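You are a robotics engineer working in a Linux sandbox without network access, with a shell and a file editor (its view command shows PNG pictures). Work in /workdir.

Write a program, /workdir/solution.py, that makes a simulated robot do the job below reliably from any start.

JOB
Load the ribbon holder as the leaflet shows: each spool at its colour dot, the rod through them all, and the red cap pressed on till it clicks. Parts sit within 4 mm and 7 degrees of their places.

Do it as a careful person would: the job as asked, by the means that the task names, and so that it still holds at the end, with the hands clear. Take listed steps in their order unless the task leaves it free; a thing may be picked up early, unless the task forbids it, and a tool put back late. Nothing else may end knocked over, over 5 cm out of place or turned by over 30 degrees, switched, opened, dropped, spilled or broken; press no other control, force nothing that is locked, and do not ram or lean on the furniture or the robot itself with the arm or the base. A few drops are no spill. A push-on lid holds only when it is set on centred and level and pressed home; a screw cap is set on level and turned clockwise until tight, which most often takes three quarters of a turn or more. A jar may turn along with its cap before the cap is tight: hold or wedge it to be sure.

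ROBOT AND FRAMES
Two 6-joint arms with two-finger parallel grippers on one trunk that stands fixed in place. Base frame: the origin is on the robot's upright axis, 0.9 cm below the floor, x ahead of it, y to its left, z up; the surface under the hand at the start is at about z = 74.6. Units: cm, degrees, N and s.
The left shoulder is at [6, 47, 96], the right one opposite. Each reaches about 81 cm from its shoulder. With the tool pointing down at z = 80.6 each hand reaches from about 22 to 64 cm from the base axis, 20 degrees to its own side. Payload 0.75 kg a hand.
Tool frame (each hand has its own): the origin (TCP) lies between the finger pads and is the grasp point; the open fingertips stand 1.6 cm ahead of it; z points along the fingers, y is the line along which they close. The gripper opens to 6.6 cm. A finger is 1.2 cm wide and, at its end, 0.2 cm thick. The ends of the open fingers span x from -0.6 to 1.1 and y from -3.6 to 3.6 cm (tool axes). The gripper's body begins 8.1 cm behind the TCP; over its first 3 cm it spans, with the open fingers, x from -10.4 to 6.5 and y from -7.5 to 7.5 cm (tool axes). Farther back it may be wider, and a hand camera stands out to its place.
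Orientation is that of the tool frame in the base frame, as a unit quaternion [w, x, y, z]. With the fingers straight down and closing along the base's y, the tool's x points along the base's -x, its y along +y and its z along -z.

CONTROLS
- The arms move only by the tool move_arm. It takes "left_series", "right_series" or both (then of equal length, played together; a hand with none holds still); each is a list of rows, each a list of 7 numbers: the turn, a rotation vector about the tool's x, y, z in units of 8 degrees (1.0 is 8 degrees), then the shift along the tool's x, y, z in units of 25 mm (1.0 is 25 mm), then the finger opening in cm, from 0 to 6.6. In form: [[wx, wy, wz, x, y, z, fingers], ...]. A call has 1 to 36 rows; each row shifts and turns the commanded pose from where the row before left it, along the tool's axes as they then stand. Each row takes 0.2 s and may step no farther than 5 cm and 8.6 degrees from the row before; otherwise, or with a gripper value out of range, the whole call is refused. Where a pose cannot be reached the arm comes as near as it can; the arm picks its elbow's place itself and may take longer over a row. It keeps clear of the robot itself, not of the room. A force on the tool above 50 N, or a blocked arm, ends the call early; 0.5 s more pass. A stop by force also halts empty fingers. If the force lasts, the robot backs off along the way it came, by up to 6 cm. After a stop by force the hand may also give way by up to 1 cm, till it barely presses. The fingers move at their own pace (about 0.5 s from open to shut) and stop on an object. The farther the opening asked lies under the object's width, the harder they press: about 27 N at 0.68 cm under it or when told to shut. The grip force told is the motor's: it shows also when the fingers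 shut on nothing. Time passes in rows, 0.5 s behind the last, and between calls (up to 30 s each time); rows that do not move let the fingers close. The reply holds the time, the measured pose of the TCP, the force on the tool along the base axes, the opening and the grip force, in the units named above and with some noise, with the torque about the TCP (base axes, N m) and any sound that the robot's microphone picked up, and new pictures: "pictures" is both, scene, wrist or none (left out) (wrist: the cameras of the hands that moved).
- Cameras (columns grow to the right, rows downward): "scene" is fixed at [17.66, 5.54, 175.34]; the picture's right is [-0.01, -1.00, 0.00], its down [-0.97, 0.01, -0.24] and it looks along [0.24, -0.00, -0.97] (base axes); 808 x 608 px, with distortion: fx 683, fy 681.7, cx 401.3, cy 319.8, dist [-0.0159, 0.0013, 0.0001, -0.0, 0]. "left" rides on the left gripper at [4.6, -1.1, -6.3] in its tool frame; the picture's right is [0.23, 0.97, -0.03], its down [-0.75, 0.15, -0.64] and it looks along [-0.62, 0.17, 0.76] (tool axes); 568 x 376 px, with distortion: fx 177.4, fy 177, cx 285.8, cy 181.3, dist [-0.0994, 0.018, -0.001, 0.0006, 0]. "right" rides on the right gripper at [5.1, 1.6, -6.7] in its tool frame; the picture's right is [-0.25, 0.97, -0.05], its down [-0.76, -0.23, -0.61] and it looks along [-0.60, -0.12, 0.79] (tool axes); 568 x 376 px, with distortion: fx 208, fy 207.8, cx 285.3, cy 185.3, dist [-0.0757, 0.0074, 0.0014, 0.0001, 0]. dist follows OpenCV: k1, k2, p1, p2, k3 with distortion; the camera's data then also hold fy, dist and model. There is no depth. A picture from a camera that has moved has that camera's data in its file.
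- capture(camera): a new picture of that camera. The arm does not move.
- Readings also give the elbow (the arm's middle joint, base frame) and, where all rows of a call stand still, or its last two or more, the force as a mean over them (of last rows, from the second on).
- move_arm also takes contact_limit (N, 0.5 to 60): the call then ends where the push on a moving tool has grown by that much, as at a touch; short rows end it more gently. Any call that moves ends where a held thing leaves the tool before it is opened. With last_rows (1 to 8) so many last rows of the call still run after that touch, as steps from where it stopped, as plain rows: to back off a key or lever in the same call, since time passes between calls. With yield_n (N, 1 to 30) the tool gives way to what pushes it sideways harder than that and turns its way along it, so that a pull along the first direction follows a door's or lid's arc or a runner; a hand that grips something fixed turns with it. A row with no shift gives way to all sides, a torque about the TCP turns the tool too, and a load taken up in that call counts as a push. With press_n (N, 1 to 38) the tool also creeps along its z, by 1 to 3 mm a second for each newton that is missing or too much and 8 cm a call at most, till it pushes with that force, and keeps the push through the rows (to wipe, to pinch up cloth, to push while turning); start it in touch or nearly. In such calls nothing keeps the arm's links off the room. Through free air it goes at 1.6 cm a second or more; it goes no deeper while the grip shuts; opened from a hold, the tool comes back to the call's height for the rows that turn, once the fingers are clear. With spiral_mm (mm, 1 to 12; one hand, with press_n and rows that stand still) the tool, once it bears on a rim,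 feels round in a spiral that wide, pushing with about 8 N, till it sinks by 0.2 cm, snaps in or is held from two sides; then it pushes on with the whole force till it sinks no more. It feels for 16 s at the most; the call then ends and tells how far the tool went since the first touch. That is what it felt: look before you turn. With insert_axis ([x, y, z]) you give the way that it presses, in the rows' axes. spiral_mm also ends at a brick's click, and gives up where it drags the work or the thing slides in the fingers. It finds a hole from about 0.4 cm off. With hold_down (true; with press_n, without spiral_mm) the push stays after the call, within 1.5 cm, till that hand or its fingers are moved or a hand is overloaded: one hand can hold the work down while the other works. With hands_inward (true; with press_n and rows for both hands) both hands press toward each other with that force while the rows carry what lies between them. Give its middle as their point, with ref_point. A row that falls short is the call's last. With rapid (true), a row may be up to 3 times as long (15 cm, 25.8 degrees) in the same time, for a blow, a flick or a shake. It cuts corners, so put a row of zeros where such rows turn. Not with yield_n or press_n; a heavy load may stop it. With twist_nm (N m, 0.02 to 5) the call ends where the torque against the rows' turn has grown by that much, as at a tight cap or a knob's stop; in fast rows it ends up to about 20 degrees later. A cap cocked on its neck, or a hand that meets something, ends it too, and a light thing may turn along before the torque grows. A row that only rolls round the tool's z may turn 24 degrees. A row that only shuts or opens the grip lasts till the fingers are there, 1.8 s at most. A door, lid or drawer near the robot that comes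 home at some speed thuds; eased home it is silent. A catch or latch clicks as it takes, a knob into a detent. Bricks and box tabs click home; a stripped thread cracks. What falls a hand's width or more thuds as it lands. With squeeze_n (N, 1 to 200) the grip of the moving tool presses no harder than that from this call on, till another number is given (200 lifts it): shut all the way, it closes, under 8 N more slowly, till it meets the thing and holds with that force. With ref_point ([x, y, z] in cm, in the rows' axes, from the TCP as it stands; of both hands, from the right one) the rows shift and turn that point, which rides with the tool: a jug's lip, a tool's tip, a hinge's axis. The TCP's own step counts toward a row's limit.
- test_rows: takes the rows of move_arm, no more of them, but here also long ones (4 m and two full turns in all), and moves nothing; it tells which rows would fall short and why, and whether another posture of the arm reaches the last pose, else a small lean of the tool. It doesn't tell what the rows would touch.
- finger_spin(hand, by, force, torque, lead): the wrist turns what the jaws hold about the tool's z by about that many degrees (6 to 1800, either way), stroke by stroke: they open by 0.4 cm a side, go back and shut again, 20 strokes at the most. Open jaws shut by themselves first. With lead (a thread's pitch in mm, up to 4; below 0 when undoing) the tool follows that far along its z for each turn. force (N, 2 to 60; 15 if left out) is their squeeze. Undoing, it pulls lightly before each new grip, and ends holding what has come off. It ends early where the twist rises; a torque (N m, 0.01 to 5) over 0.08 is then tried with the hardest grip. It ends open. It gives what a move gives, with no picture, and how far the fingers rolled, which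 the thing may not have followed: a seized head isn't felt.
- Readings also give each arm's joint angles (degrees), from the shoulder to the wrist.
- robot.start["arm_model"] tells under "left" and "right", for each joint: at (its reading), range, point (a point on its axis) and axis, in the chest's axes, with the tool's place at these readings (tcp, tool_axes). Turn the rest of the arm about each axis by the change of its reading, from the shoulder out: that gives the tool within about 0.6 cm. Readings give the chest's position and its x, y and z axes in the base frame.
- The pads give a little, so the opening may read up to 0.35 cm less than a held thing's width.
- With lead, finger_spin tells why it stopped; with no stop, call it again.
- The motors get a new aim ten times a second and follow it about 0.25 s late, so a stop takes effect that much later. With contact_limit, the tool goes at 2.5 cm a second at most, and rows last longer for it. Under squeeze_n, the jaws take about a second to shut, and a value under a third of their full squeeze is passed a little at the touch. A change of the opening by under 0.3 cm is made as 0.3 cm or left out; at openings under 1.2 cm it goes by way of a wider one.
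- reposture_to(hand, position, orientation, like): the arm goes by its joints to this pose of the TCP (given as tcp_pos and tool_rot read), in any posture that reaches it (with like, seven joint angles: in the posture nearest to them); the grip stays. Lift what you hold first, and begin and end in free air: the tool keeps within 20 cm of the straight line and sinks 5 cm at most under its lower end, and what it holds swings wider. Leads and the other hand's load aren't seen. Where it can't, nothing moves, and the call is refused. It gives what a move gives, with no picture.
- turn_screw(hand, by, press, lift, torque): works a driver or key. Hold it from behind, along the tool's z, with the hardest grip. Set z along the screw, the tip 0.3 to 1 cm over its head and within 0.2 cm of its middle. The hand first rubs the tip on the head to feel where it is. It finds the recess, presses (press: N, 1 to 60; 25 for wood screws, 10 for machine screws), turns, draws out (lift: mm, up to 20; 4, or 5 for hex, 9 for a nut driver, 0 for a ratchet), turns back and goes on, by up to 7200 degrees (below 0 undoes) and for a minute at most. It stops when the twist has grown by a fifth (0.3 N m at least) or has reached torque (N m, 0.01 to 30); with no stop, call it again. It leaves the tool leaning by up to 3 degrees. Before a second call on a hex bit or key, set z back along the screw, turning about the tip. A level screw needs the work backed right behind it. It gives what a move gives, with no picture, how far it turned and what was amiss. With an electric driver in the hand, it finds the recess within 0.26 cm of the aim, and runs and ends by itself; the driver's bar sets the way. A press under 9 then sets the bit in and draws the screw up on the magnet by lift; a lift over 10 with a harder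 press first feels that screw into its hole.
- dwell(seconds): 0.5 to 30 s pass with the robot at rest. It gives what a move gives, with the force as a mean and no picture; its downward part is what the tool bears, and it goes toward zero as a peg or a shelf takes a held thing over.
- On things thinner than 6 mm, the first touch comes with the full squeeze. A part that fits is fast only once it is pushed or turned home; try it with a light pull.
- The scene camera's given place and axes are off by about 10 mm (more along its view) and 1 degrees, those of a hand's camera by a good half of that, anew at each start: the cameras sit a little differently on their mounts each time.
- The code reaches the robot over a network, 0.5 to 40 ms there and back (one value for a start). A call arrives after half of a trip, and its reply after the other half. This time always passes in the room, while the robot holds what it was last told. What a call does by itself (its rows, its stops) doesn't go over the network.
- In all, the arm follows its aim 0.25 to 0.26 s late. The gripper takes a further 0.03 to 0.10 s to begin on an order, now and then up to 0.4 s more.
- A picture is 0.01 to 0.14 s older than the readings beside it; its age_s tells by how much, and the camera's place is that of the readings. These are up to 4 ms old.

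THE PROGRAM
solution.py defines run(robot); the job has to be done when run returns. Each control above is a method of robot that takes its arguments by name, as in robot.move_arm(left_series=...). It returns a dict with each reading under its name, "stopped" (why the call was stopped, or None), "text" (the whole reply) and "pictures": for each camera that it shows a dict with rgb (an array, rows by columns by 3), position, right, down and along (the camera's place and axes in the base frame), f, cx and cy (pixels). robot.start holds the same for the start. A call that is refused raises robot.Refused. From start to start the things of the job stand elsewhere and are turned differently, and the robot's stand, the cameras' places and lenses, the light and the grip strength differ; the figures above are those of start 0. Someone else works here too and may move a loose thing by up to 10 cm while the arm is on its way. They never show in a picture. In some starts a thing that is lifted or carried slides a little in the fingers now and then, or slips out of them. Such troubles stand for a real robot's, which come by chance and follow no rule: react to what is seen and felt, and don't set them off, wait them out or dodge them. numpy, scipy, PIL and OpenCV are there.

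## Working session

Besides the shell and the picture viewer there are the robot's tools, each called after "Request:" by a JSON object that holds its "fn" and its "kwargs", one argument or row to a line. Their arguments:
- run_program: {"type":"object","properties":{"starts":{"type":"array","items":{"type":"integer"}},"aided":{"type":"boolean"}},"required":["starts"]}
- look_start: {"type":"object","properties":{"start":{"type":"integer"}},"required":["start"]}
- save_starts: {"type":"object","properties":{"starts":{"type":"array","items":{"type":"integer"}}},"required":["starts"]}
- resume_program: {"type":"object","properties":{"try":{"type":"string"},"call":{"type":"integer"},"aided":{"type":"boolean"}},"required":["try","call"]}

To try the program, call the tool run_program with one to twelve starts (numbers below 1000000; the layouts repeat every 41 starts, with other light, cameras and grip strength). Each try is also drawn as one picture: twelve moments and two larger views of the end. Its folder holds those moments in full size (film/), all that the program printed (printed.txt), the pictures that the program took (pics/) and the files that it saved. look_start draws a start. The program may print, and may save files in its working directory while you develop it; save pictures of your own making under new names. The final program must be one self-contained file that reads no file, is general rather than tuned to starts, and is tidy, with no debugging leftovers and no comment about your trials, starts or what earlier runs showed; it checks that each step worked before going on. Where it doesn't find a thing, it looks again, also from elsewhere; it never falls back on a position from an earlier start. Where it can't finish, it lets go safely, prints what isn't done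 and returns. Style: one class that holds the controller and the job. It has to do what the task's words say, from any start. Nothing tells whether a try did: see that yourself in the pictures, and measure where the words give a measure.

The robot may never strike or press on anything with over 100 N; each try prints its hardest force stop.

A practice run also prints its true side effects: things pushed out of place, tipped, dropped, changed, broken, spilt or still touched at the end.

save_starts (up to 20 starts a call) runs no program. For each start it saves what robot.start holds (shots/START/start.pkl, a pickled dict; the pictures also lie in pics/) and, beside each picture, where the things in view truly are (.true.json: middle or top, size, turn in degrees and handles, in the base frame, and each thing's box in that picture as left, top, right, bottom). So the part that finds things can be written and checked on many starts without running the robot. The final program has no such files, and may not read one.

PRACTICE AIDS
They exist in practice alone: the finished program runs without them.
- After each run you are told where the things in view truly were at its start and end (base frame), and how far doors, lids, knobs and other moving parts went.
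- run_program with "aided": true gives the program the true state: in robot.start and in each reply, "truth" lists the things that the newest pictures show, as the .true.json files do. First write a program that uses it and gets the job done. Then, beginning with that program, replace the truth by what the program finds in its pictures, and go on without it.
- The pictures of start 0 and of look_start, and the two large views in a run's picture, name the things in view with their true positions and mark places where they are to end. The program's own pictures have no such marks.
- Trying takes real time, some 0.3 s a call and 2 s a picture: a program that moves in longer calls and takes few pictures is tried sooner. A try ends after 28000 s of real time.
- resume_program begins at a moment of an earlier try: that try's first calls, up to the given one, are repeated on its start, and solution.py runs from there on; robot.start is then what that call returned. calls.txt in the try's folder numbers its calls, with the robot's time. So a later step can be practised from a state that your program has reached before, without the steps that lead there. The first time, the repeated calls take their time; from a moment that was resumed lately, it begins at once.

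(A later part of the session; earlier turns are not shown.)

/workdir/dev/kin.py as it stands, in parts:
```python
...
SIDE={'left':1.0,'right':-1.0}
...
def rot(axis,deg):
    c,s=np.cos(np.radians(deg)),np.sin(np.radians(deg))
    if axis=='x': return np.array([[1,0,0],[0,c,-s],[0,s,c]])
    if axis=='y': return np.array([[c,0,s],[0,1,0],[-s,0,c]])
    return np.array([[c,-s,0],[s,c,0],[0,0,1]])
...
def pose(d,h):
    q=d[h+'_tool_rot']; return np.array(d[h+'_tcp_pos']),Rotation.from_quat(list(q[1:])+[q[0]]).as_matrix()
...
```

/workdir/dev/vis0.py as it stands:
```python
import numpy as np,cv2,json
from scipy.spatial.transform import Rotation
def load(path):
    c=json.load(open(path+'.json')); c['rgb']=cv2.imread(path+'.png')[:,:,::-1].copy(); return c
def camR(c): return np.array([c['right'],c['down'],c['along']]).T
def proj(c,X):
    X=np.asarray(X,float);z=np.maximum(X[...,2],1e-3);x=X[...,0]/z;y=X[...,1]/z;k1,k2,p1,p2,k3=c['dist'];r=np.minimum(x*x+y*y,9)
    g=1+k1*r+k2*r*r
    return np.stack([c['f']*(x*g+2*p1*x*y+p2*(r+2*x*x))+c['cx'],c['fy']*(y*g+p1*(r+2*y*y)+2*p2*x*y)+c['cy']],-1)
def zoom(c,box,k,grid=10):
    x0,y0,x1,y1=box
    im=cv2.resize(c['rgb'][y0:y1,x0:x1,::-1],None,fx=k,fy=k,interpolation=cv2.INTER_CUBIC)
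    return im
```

```bash
cd /workdir && cat solution.py && cat tmp/cal.py && cat tmp/mp.py
```

```text
import sys; sys.path.insert(0,'/workdir/dev')
from ex import *
def run(robot):
    x=X(robot)
    for h in SIDE: x.go(h,[33,32*SIDE[h],103.],tool(0,0),pic='both',tag='park')
    T={t['name']:t for t in robot.start['truth']+x.last['truth']}
    H=np.array(T['ribbon holder']['centre']);C=np.array(T['rod end cap']['centre']);Rd=np.array(T['ribbon rod']['centre'])
    for h,s in SIDE.items():
        x.go(h,H+[-4,12*s,16],tool(90*s,-35))
        for g in (6.6,5.2,3.5,2.1,0,6.6): x.go(h,H+[-2,14*s,8],tool(90*s,-35),g=g,still=3,pic='wrist',tag='fing')
        for d,hd,ln in [((0,1,3.5),90,-35),((0,-1,5),90,-10),((5,0,6),90,-35),((-5,0,3),90,-35)]: x.go(h,C+np.array(d)*[1,s,1],tool(hd*s,ln),pic='wrist',tag='cap',still=1)
        x.go(h,C+[0,0,10],tool(45*s,-20))
        for d,hd,ln in [((1,0,4.5),0,25),((0,0,3),0,40),((0,-1,4),-45,35),((0,0,2.5),-90,42)]: x.go(h,C+np.array(d)*[1,s,1],tool(hd*s,ln),pic='wrist',tag='cap',still=1)
        x.go(h,C+[0,0,10],tool(-90*s,20))
        for d,hd,ln in [((2,-7,4),45,40),((2,-7,4),0,30),((2,7,4),0,30),((3,0,7),0,25),((0,-6,4),90*s,-35),((0,6,4),90*s,-40)]: x.go(h,Rd+np.array(d),tool(hd,ln),pic='wrist',tag='rod',still=1)
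        x.go(h,H+[-4,12*s,16],tool(90*s,-35))
        q=ik(h,H+[0,5*s,9],tool(90*s,-45))
        rng=np.random.default_rng(0)
        for name,back,n in(('a',2,1),('b',2,4),('c',4,2)):
            for k in range(8):
                qq=q+rng.normal(0,.15,6)
                x.go(h,*fk(h,qq-back*np.array([.6,1.5,1,1,1,1])),tag='back')
                P=[x.cmd[h]]+[fk(h,qq-back*np.array([.6,1.5,1,1,1,1])*(1-i/n)) for i in range(1,n+1)]
                rows=[[float(v) for v in list(np.degrees(Rotation.from_matrix(a[1].T@b[1]).as_rotvec())/8)+list(a[1].T@(b[0]-a[0])/2.5)+[6.6]] for a,b in zip(P,P[1:])]
                x.last=robot.move_arm(**{h+'_series':rows});x.cmd[h]=P[-1];x.log.append(('run'+name,h,qq,x.last))
        x.go(h,H+[-4,12*s,16],tool(90*s,-35))
        x.go(h,[38,25*s,H[2]+16],tool(-30*s,10))
        for n,t in T.items():
            if 'spool' in n and t['centre'][1]*s>12:
                P=np.array(t['centre']);az=np.degrees(np.arctan2(P[1]-47*s,P[0]-6))
                x.go(h,P+[0,0,10],tool(az,25),pic='wrist',tag='spool '+n,still=1)
                x.go(h,P+[0,0,4],tool(az,40),pic='wrist',tag='spool '+n,still=1)
                x.go(h,P+[0,0,12],tool(az,25))
        x.go(h,[33,32*s,103.],tool(0,0),pic='both',tag='park')
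    x.save()
import sys;sys.path.insert(0,'dev')
from vis0 import *
from kin import *
import pickle
from scipy.optimize import least_squares
np.set_printoptions(precision=3,suppress=True,linewidth=200)
G=dict(L=7.6,W=3.657,t=.94,wi=6.05,wo=7.,ww=2.35,H=5.9,p=2.46,dy=2.95,dr=.47,rb=.1,dz=.96,dh=2.25)
unit=lambda v:v/np.linalg.norm(v,axis=-1,keepdims=True)
def boxes(g): return [((-g['L'],-g['W'],0),(g['L'],g['W'],g['t']),0.0,.6),((g['wi'],-g['ww'],g['t']-.3),(g['wo'],g['ww'],g['H']),g['rb'],.25),((-g['wo'],-g['ww'],g['t']-.3),(-g['wi'],g['ww'],g['H']),g['rb'],.25)]
def hits(bx,eye,P,far):
    d=P-eye;out=np.zeros(len(P),bool)
    for b in bx:
        with np.errstate(all='ignore'): a=(np.array(b[0])-eye)/d;c=(np.array(b[1])-eye)/d
        t0=np.minimum(a,c).max(1);t1=np.maximum(a,c).min(1);out|=(t0<t1)&(t1>0)&(t0<far)
    return out
CN=[[46,20,0],[2,14,14],[2,14,14]]
def samples(g,eye):
    P=[];T=[];N=[];V=[];own=[]
    for bi,((lo,hi,r,m),cn) in enumerate(zip(boxes(g),CN)):
        lo=np.array(lo);hi=np.array(hi);c=(lo+hi)/2;h=(hi-lo)/2
        for a in range(3):
            if not cn[a]: continue
            for s1 in(-1,1):
                for s2 in(-1,1):
                    o=np.zeros(3);o[(a+1)%3]=s1;o[(a+2)%3]=s2;t=np.eye(3)[a]
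                    core=c+o*(h-r)+np.linspace(-1,1,cn[a])[:,None]*t*(h[a]-m)
                    n=unit(np.cross(t,eye-core));n*=np.sign(n@o)[:,None]
                    P.append(core+r*n);N.append(n);T.append(np.tile(t,(cn[a],1)));V.append((n*o>=-1e-9).all(1));own+=[bi]*cn[a]
    k=sum(map(len,P));a=np.arange(12)*np.pi/6;e=np.c_[np.cos(a),np.sin(a),0*a]
    for i in range(5):
        P.append([(i-2)*g['p'],-g['dy'],g['dz']]+e*g['dr']);N.append(e);T.append(np.cross([0,0,1],e))
    for i in range(4):
        P.append(np.c_[np.full(10,(i-1.5)*g['p']),np.linspace(-1.9,1.9,10),np.full(10,g['dh'])]);N.append(np.tile([1.,0,.01],(10,1)));T.append(np.tile([0,1.,0],(10,1)))
    return np.vstack(P),np.vstack(T),np.vstack(N),np.r_[np.full(k,-1),np.repeat(np.arange(5),12),np.full(40,5)],np.r_[np.concatenate(V),np.ones(100,bool)],np.r_[own,np.zeros(60,int),np.repeat(np.arange(4,8),10)]
COL=dict(r=(200,70,75),k=(75,75,80),g=(60,130,85),b=(70,90,190),y=(220,170,50));WOOD=unit(np.array([200,160,112.]))
def key(c): c=np.array(c,float);return unit(c-(c@WOOD)*WOOD)
GAM=1.5
def measure(c,R,t,sc,g,order,reach):
    eye=(-R.T@t)/sc;P,T,N,kind,ok,own=samples(g,eye);bx=boxes(g)+[((-6.1,-2.25,0),(6.1,2.25,1.5))]+[((x-.1,-2.25,0),(x+.1,2.25,2.25)) for x in np.arange(-1.5,2)*2.46]
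    for bi,b in enumerate(bx):
        for e in(0,.12): ok&=(own==bi)|~hits([b],eye,P+e*N,np.where(kind<0,9,.99))
    f=lambda X:proj(c,(X*sc)@R.T+t)
    u=f(P);tn=unit(f(P+.01*T)-u);n=np.c_[-tn[:,1],tn[:,0]];n*=np.sign(((f(P+.01*N)-u)*n).sum(1))[:,None]
    h,w=c['rgb'].shape[:2];ok&=(u>3).all(1)&(u[:,0]<w-4)&(u[:,1]<h-4)&(((P*sc)@R.T+t)[:,2]>1)
    K=np.array([-key(COL[o]) for o in order]+[WOOD]+[key((90,115,145))])[kind]
    s=np.arange(-reach-2,reach+2.01,.5)
    im=c.setdefault('f32',(255*(c['rgb']/255.)**GAM).astype(np.float32))
    pr=0
    for o in(-1,0,1):
        Q=(u[:,None]+s[None,:,None]*n[:,None]+o*tn[:,None]*np.where(kind<0,1.2,.5)[:,None,None]).astype(np.float32);pr=pr+cv2.remap(im,Q[...,0],Q[...,1],cv2.INTER_LINEAR,borderMode=cv2.BORDER_REPLICATE)/3
    from scipy.ndimage import gaussian_filter1d
    d=gaussian_filter1d((pr*K[:,None]).sum(2),1.6,axis=1,order=1,mode='nearest')
    wood=(pr[...,0]-pr[...,2])>.12*(pr[...,0]+pr[...,2])+3
    gate=np.where(kind[:,None]<0,np.roll(wood,4,1),np.roll(wood,-4,1))
    d=np.where(kind[:,None]==5,-gaussian_filter1d(pr@WOOD,2.4,axis=1,order=2,mode='nearest')*2,d)
    sc_=np.where(gate&(d>=np.roll(d,1,1))&(d>=np.roll(d,-1,1)),d,0)*np.exp(-.5*(s/reach)**2);sc_[:,:4]=0;sc_[:,-4:]=0
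    j=sc_.argmax(1).clip(1,len(s)-2);i=np.arange(len(P));ok&=sc_[i,j]>1.0
    a,b,e=d[i,j-1],d[i,j],d[i,j+1];off=s[j]+.25*(a-e)/np.minimum(a-2*b+e,-1e-6)
    return ok,u+off[:,None]*n,n,u
def resid(c,R,t,sc,g,m):
    ok,q,n,_=m;P=samples(g,(-R.T@t)/sc)[0][ok]
    return ((proj(c,(P*sc)@R.T+t)-q[ok])*n[ok]).sum(1)
def step(R,t,x): return R@Rotation.from_rotvec(x[:3]).as_matrix(),t+x[3:6]
def fit(c,R,t,sc,g,order,reaches=(20,14,10,6,4,4,3,2,2)):
    for reach in reaches:
        m=measure(c,R,t,sc,g,order,reach);ok,q,n,_=m
        if ok.sum()<20: return R,t,m,9
        P=samples(g,(-R.T@t)/sc)[0][ok]*sc
        def f(x):
            R1,t1=step(R,t,x);return np.r_[((proj(c,P@R1.T+t1)-q[ok])*n[ok]).sum(1),x[:3]*reach*3]
        s=least_squares(f,np.zeros(6),loss='cauchy',f_scale=reach/4,max_nfev=15);R,t=step(R,t,s.x)
    return R,t,m,np.median(abs(s.fun[:-3]))
def draw(c,m,k=2):
    im=cv2.resize(c['rgb'][:,:,::-1],None,fx=k,fy=k,interpolation=cv2.INTER_CUBIC)
    for p in m[3][m[0]]: cv2.circle(im,tuple(np.round((p+.5)*k-.5).astype(int).tolist()),1,(0,0,255),-1)
    return im
ST={22:('rbgky',70.7,32.5),13:('rkgyb',69.1,31.3),27:('rbykg',None,None)}
if __name__=='__main__':
    D=[]
    for st,(order,_,_) in ST.items():
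        L=pickle.load(open(f'runs/004_start{st}/log.pkl','rb'));b=[t for t in L[0][3]['truth'] if 'board' in t['name']][0]
        sc=np.array([b['size'][0]/70/1.0175]+[b['size'][1]/32/.992]*2)
        for i,(tag,h,q,d) in enumerate(L):
            if not h or h not in d['pictures'] or tag=='park': continue
            c=d['pictures'][h];H=[t for t in d['truth'] if 'holder' in t['name']][0]
            Rc=camR(c);R=Rc.T@rot('z',H['yaw']);t=Rc.T@(np.array(H['centre'])-[0,0,2.983*sc[1]]-c['position'])
            best=None
            for dx,dy in((0,0),(5,0),(-5,0),(0,5),(0,-5)):
                Q=rot('x',dx)@rot('y',dy);r=fit(c,Q@R,Q@t,sc,G,order)
                if best is None or r[2][0].sum()>best[2][0].sum(): best=r
            R,t,m,e=best;D.append(dict(st=st,i=i,h=h,tag=tag,c=c,R=R,t=t,sc=sc,order=order,H=H,d=d,q=q,n=m[0].sum(),e=e))
        print(st,sc,[(int(x['n']),round(float(x['e']),2)) for x in D if x['st']==st and x['tag']=='view'])
    pickle.dump(D,open('tmp/D.pkl','wb'))
import sys,cv2,numpy as np,glob
# usage: mp.py dir cols scale names...
d=sys.argv[1];cols=int(sys.argv[2]);k=float(sys.argv[3]);ims=[]
for n in sys.argv[4:]:
    im=cv2.imread(f'{d}/{n}.png'); im=cv2.resize(im,(int(568*k),int(376*k)),interpolation=cv2.INTER_CUBIC if k>1 else cv2.INTER_AREA)
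    cv2.putText(im,n,(5,15),0,.5,(0,255,255),1);ims.append(im)
while len(ims)%cols: ims.append(ims[0]*0)
cv2.imwrite('tmp/v.png',np.vstack([np.hstack(ims[i:i+cols]) for i in range(0,len(ims),cols)]))
```

View /workdir/start0/pics/000_scene.png

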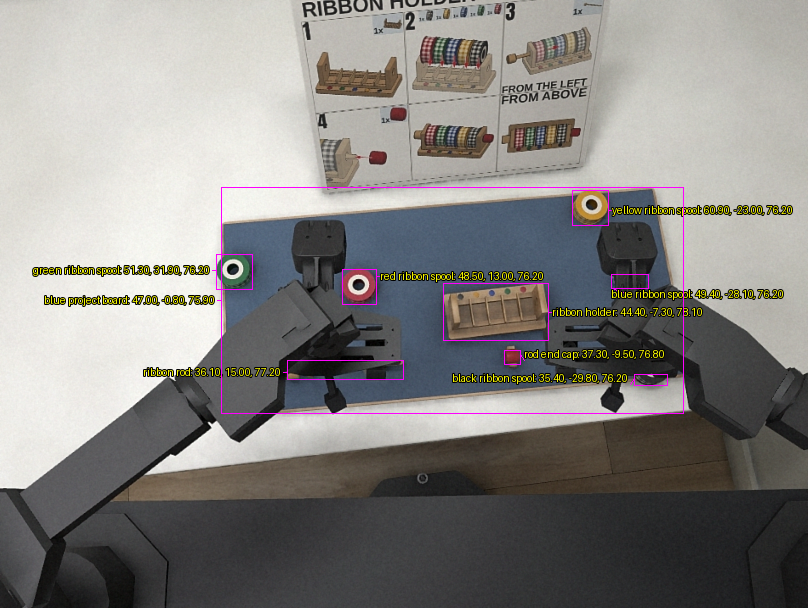

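```bash
cd /workdir && ls runs/005_start13/pics | grep png | tr '\n' ' ' && rm -f tmp/v.png && python tmp/mp.py runs/005_start13/pics 3 1 $(ls runs/005_start13/pics | grep png | grep right | sed 's/.png//' | sed -n '4,30p' | awk 'NR%2==1' | head -12)
```

```text
000_left.png 000_right.png 000_scene.png 001_left.png 001_scene.png 002_right.png 002_scene.png 004_left.png 005_left.png 007_left.png 008_left.png 009_left.png 010_left.png 012_left.png 013_left.png 014_left.png 016_left.png 017_left.png 018_left.png 020_left.png 022_left.png 024_left.png 025_left.png 026_left.png 028_left.png 029_left.png 092_left.png 093_left.png 095_left.png 095_scene.png 097_right.png 098_right.png 100_right.png 101_right.png 102_right.png 103_right.png 105_right.png 106_right.png 107_right.png 108_right.png 111_right.png 112_right.png 113_right.png 115_right.png 117_right.png 118_right.png 177_right.png 179_right.png 180_right.png 182_right.png 182_scene.png 
```

View /workdir/tmp/v.png

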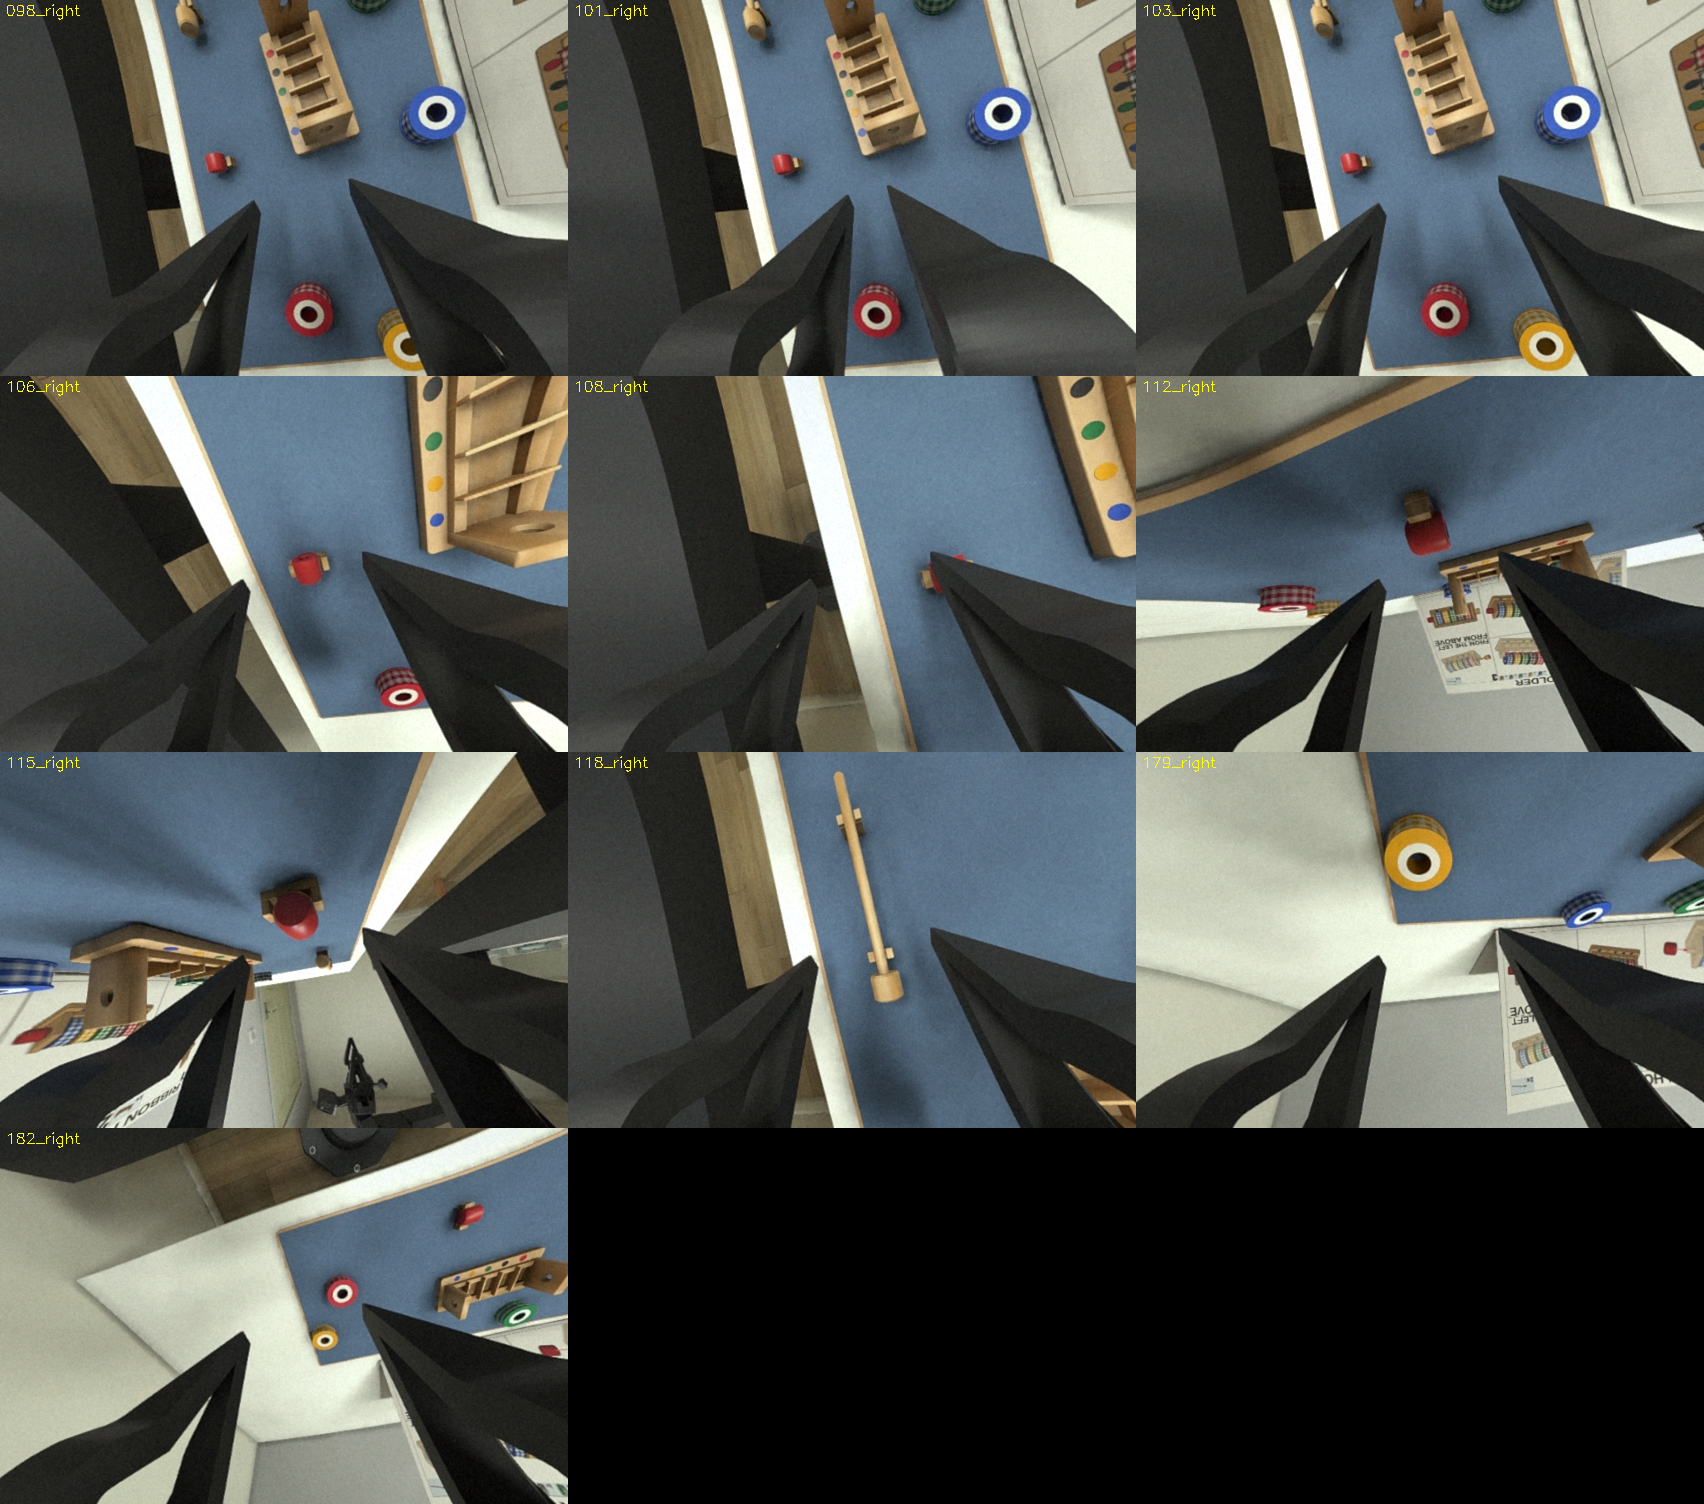

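```bash
cd /workdir && cat > tmp/t.py <<'E'
import sys;sys.path.insert(0,'dev')
from vis0 import *
from kin import *
import pickle
ims=[]
for st in range(0,40,4):
    d=pickle.load(open(f'shots/{st}/start.pkl','rb'))
    for h in SIDE:
        c=d['pictures'][h];p,R=pose(d,h);Rc=camR(c)
        f=lambda P:proj(c,((np.array(P,float)@R.T+p)-c['position'])@Rc)
        k=2
        x0,y0=175,110
        im=cv2.resize((255*(c['rgb'][y0:y0+150,x0:x0+220,::-1]/255.)**.7).astype(np.uint8),None,fx=k,fy=k,interpolation=cv2.INTER_CUBIC)
        for s in(-1,1):
            for x,col in((-.6,(255,0,0)),(.6,(0,0,255))):
                u=(f([x,3.3*s,1.6])-[x0,y0]+.5)*k
                cv2.circle(im,tuple(u.astype(int).tolist()),2,col,-1)
        cv2.putText(im,f"{st} {h} {np.round(R.T@(c['position']-p),1)}",(3,12),0,.45,(0,0,255),1)
        ims.append(im)
cv2.imwrite('tmp/v.png',np.vstack([np.hstack(ims[i:i+4]) for i in range(0,20,4)]))
E
rm -f tmp/v.png; python tmp/t.py
```

```text
(no output)
```

View /workdir/tmp/v.png

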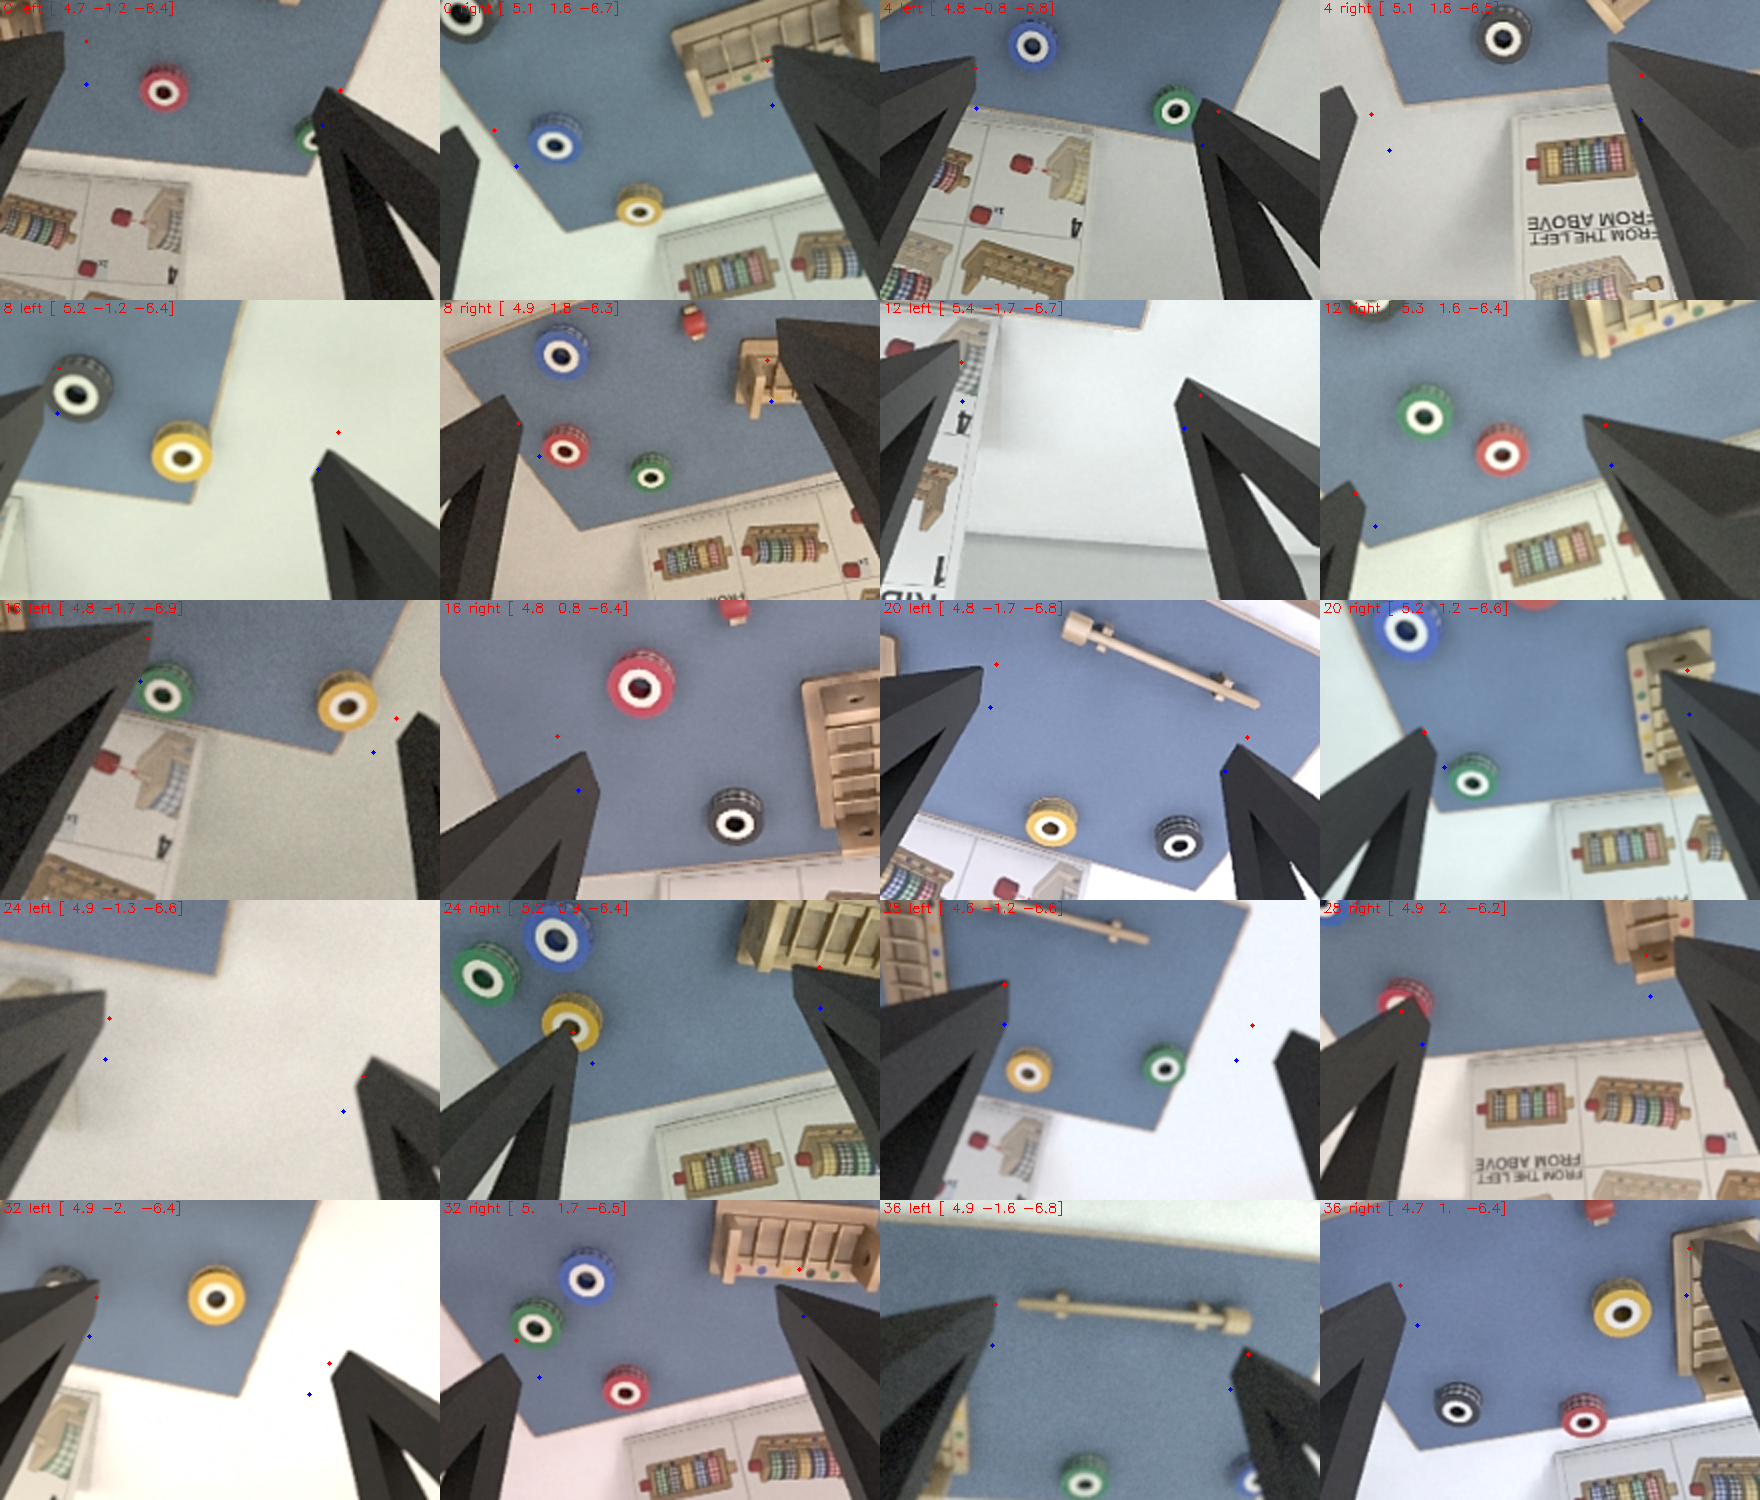

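```bash
cd /workdir && cat shots/3/pics/000_left.true.json | head -c 1500; echo; cat > tmp/t.py <<'E'
import sys;sys.path.insert(0,'dev')
from vis0 import *
import pickle
np.set_printoptions(precision=2,suppress=True,linewidth=200)
def feat(rgb):
    L=np.log(rgb.astype(np.float32)+12)
    return np.stack([L[...,0]-L[...,2],L[...,1]-(L[...,0]+L[...,2])/2,L.mean(-1)],-1)
acc={};B=[]
for st in range(40):
    d=pickle.load(open(f'shots/{st}/start.pkl','rb'))
    for h in('left','right','scene'):
        c=d['pictures'][h];F=feat(cv2.GaussianBlur(c['rgb'],(0,0),.8))
        m=(F[...,0]<-.15)&(F[...,0]>-.8)&(abs(F[...,1])<.2)&(F[...,2]>4.1)
        if m.sum()<1500: print(st,h,'noboard',m.sum());continue
        b=np.median(F[m],0);B.append(np.r_[b,m.mean()]);F=F-b
        T=json.load(open(f'shots/{st}/pics/000_{h}.true.json'))
        T=T if isinstance(T,list) else T['things']
        g=np.linalg.norm(np.dstack([cv2.Sobel(F,-1,1,0),cv2.Sobel(F,-1,0,1)]),axis=2)
        for t in T:
            bx=t.get('box')
            if bx is None or 'board' in t['name']: continue
            l,tp,r,bt=[max(0,int(v)) for v in bx]
            acc.setdefault(t['name'],[]).append(F[tp:bt,l:r][g[tp:bt,l:r]<.5].reshape(-1,3))
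B=np.array(B);print(np.percentile(B,[0,5,50,95,100],axis=0))
ims=[]
for n,v in acc.items():
    v=np.vstack(v);row=[]
    for j,rg in((1,(-1.1,.7)),(2,(-1.8,1.2))):
        H=np.histogram2d(v[:,j],v[:,0],bins=(180,200),range=(rg,(-1,2.5)))[0][::-1]
        im=cv2.applyColorMap((np.log1p(H)/np.log1p(H.max())*255).astype(np.uint8),cv2.COLORMAP_JET);im=cv2.resize(im,None,fx=2,fy=2,interpolation=0)
        for a in np.arange(-1,2.5,.5): x=int((a+1)/3.5*400);cv2.line(im,(x,0),(x,360),(90,90,90));cv2.putText(im,str(a),(x,355),0,.4,(255,255,255))
        for a in np.arange(-1.5,1.2,.5 if j==2 else .25): y=int((rg[1]-a)/(rg[1]-rg[0])*360);cv2.line(im,(0,y),(400,y),(90,90,90));cv2.putText(im,str(a),(0,y),0,.4,(255,255,255))
        cv2.putText(im,n,(100,15),0,.5,(255,255,255));row.append(im)
    ims.append(np.vstack(row))
cv2.imwrite('tmp/v.png',np.vstack([np.hstack(ims[:4]),np.hstack(ims[4:8])]))
E
rm -f tmp/v.png; python tmp/t.py
```

```text
{"time_s": 0.0, "things": [{"name": "ribbon holder", "centre": [48.7, -2.3, 72.1], "size": [14.8, 7.5, 6.1], "yaw": 101.0, "tilt": 0, "foot_top_z": [69.0, 75.2], "box": [137, 121, 253, 176]}, {"name": "red ribbon spool", "centre": [59.5, 19.8, 70.1], "size": [5.3, 5.3, 2.1], "yaw": -62.0, "tilt": 0, "foot_top_z": [69.0, 71.1], "box": [307, 208, 337, 237]}, {"name": "yellow ribbon spool", "centre": [54.6, -30.9, 70.1], "size": [5.3, 5.3, 2.1], "yaw": 77.0, "tilt": 0, "foot_top_z": [69.0, 71.1], "box": [16, 138, 62, 173]}, {"name": "blue ribbon spool", "centre": [55.4, 31.8, 69.9], "size": [5.3, 5.3, 2.1], "yaw": -160.0, "tilt": 9, "foot_top_z": [68.3, 71.5]}, {"name": "green ribbon spool", "centre": [45.3, -24.2, 70.1], "size": [5.3, 5.3, 2.1], "yaw": 180.0, "tilt": 0, "foot_top_z": [69.0, 71.1], "box": [30, 82, 83, 126]}, {"name": "black ribbon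 spool", "centre": [61.6, -13.6, 70.1], "size": [5.3, 5.3, 2.1], "yaw": -44.0, "tilt": 0, "foot_top_z": [69.0, 71.1]}, {"name": "ribbon rod", "centre": [40.4, 12.0, 71.2], "size": [2.2, 2.2, 17.1], "yaw": 3.0, "tilt": 90, "foot_top_z": [69.9, 72.5], "box": [243, 98, 372, 128]}, {"name": "rod end cap", "centre": [41.0, -12.6, 70.7], "size": [2.2, 2.2, 2.1], "yaw": 3.0, "tilt": 90, "foot_top_z": [69.5, 71.9], "box": [113, 73, 138, 94]}, {"name": "blue project board", "centre": [51.6, -4.1, 69.8], "size": [69.2, 32.6, 2.7], "yaw": -87.0, "tilt": 0, "foot_top_z": [68.4, 71.2], "box": [-30, 13, 440, 248]}, {"name": "leaflet", "centre": [80.4
[[-0.48 -0.1   4.33  0.02]
 [-0.45 -0.06  4.42  0.07]
 [-0.33 -0.    4.64  0.17]
 [-0.22  0.06  4.84  0.28]
 [-0.16  0.08  5.08  0.65]]
```

View /workdir/tmp/v.png

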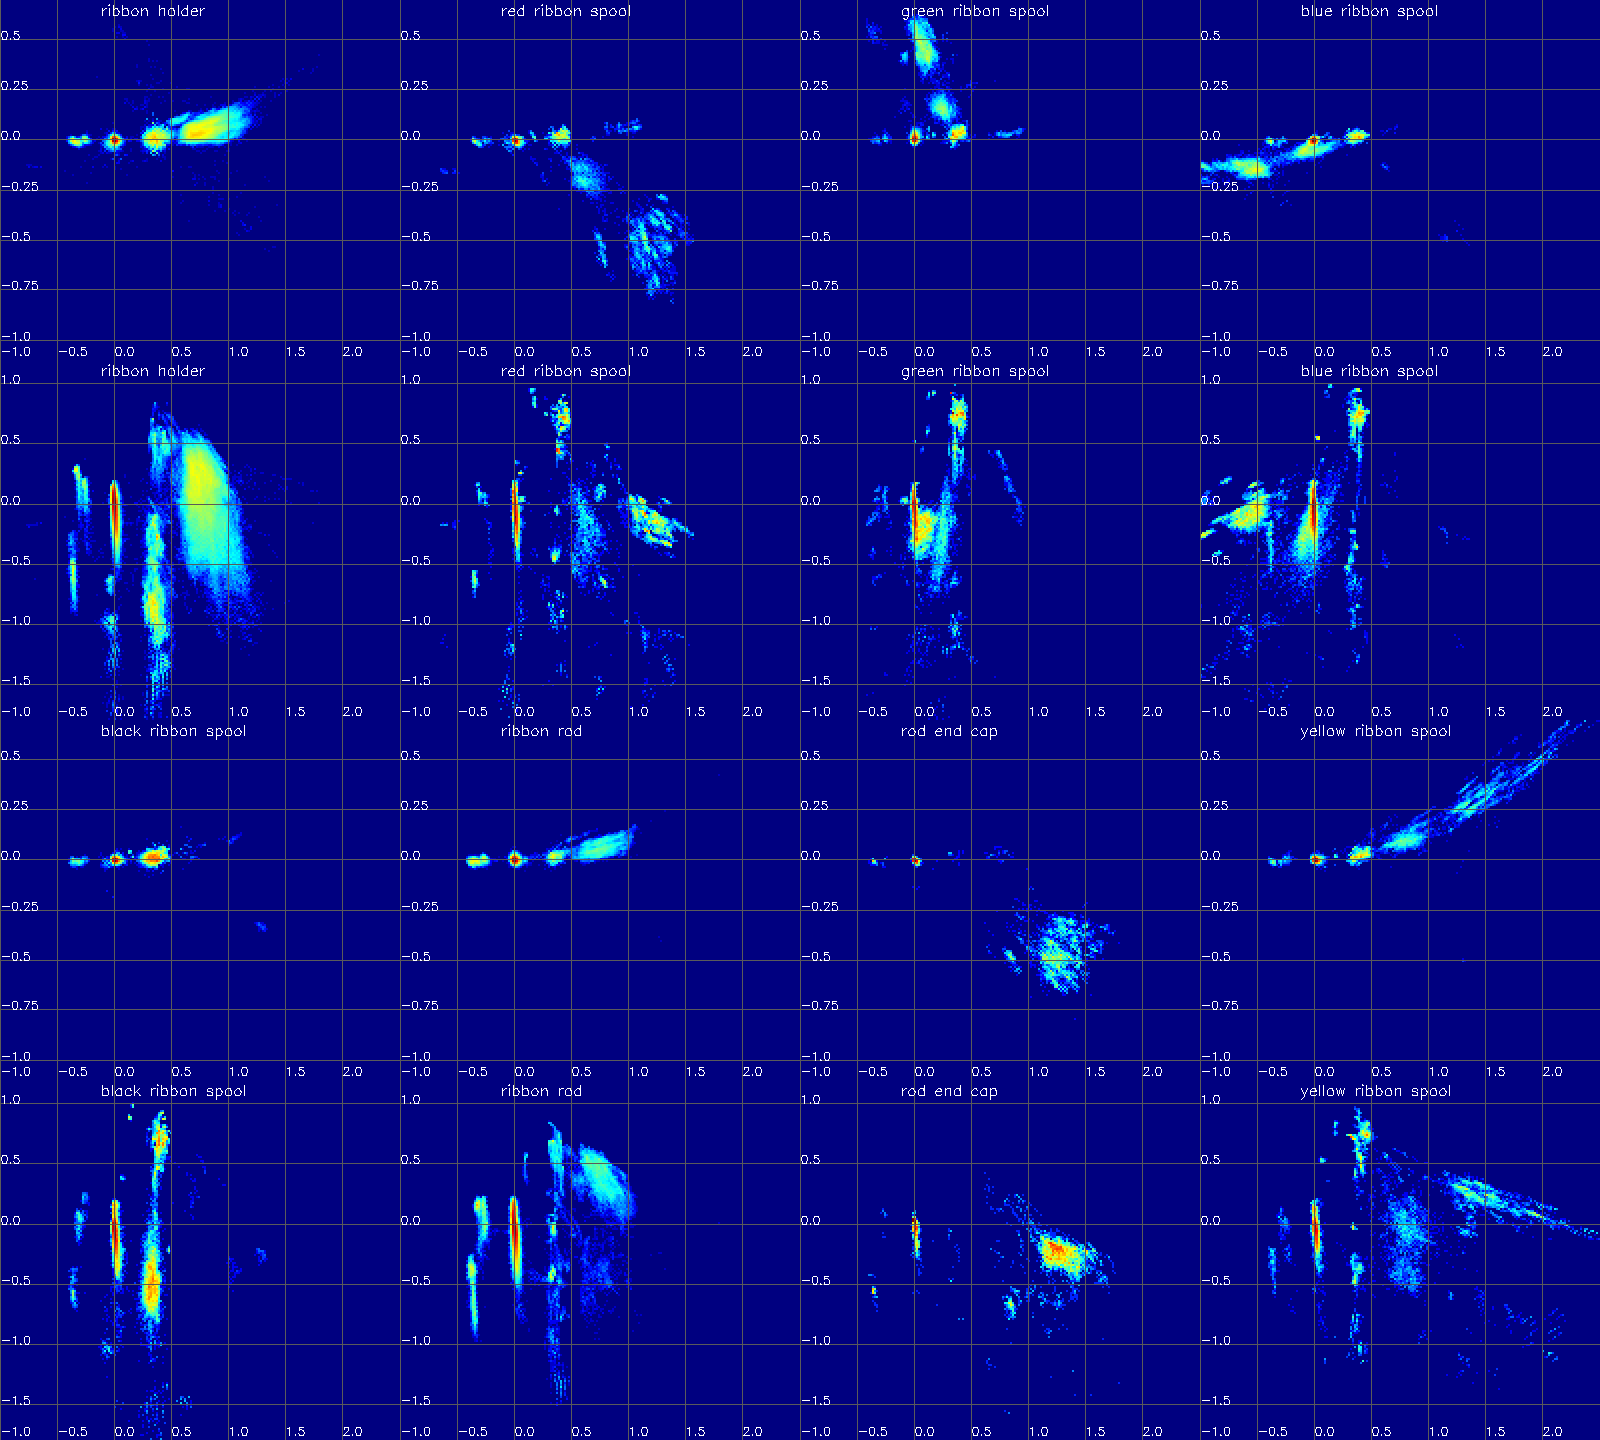

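```bash
cd /workdir && cat > tmp/t.py <<'E'
import sys;sys.path.insert(0,'dev')
from vis0 import *
from kin import *
import pickle
np.set_printoptions(precision=2,suppress=True,linewidth=200)
def feat(rgb):
    L=np.log(rgb.astype(np.float32)+12)
    return np.stack([L[...,0]-L[...,2],L[...,1]-(L[...,0]+L[...,2])/2,L.mean(-1)],-1)
for run in('005_start13','004_start22','004_start27'):
    L=pickle.load(open(f'runs/{run}/log.pkl','rb'))
    for h in('left','right','scene'):
        B=[]
        for e in L:
            if h in e[3]['pictures']:
                F=feat(cv2.GaussianBlur(e[3]['pictures'][h]['rgb'],(0,0),.8))
                m=(F[...,0]<-.2)&(F[...,0]>-.8)&(abs(F[...,1])<.2)&(F[...,2]>4.1)
                if m.sum()>3000:B.append(np.median(F[m],0))
        print(run,h,len(B),np.percentile(B,[0,50,100],axis=0).T.tolist().__repr__()[:0],np.percentile(B,[0,50,100],axis=0).T.ravel())
names=set()
for st in range(40):
    T={}
    for h in('left','right','scene'):
        for t in json.load(open(f'shots/{st}/pics/000_{h}.true.json'))['things']: T[t['name']]=t
    names|=set(T)
    b=T['blue project board'];Rb=rot('z',b['yaw']);f=lambda t:(Rb.T@(np.array(t['centre'])-b['centre']))[:2]
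    if st<12 or st==17: print(st,b['size'],b['yaw'],(f(T['leaflet']),T['leaflet']['size'],T['leaflet']['yaw']) if 'leaflet' in T else None,len(T))
print(names)
E
python tmp/t.py
```

```text
005_start13 left 24  [-0.27 -0.26 -0.23  0.02  0.02  0.03  4.28  4.61  4.95]
005_start13 right 22  [-0.36 -0.35 -0.34  0.02  0.02  0.03  4.64  4.78  4.92]
005_start13 scene 5  [-0.29 -0.29 -0.29 -0.08 -0.08 -0.08  4.7   4.71  4.76]
004_start22 left 19  [-0.37 -0.36 -0.35  0.02  0.02  0.03  4.84  5.05  5.23]
004_start22 right 26  [-0.26 -0.25 -0.25 -0.01 -0.   -0.    4.76  4.91  5.01]
004_start22 scene 5  [-0.56 -0.25 -0.25  0.07  0.07  0.07  4.57  4.58  4.59]
004_start27 left 26  [-0.32 -0.31 -0.3  -0.05 -0.05 -0.05  4.63  4.72  4.81]
004_start27 right 24  [-0.37 -0.36 -0.36 -0.08 -0.07 -0.07  4.62  4.73  4.79]
004_start27 scene 5  [-0.39 -0.39 -0.39 -0.06 -0.06 -0.06  4.77  4.77  4.82]
0 [68.7, 30.6, 2.6] -86.0 None 9
1 [71.8, 30.8, 2.6] -86.0 (array([ 1.88, 28.34]), [42.0, 19.3, 26.5], -85.0) 10
2 [71.3, 32.2, 2.7] -89.0 None 9
3 [69.2, 32.6, 2.7] -87.0 (array([-0.89, 28.89]), [42.0, 19.3, 26.5], -86.0) 10
4 [71.2, 32.2, 2.7] -88.0 (array([ 1.55, 27.26]), [42.0, 19.3, 26.5], -86.0) 9
5 [69.1, 30.6, 2.6] -91.0 None 9
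6 [72.8, 32.1, 2.7] -85.0 (array([ 0.14, 25.69]), [42.0, 19.3, 26.5], -85.0) 10
7 [73.9, 31.7, 2.7] -84.0 (array([-0.12, 25.65]), [42.0, 19.3, 26.5], -84.0) 10
8 [69.3, 32.9, 2.8] -86.0 None 9
9 [73.3, 30.9, 2.6] -90.0 None 9
10 [71.7, 31.0, 2.6] -97.0 (array([-0.02, 27.2 ]), [42.0, 19.3, 26.5], -97.0) 10
11 [68.8, 31.1, 2.6] -94.0 (array([ 0.35, 27.99]), [42.0, 19.3, 26.5], -94.0) 10
17 [68.6, 31.7, 2.7] -47.0 (array([-1.78, 28.59]), [42.0, 19.3, 26.5], -45.0) 10
{'red ribbon spool', 'yellow ribbon spool', 'green ribbon spool', 'blue ribbon spool', 'ribbon holder', 'rod end cap', 'blue project board', 'ribbon rod', 'leaflet', 'black ribbon spool'}
```

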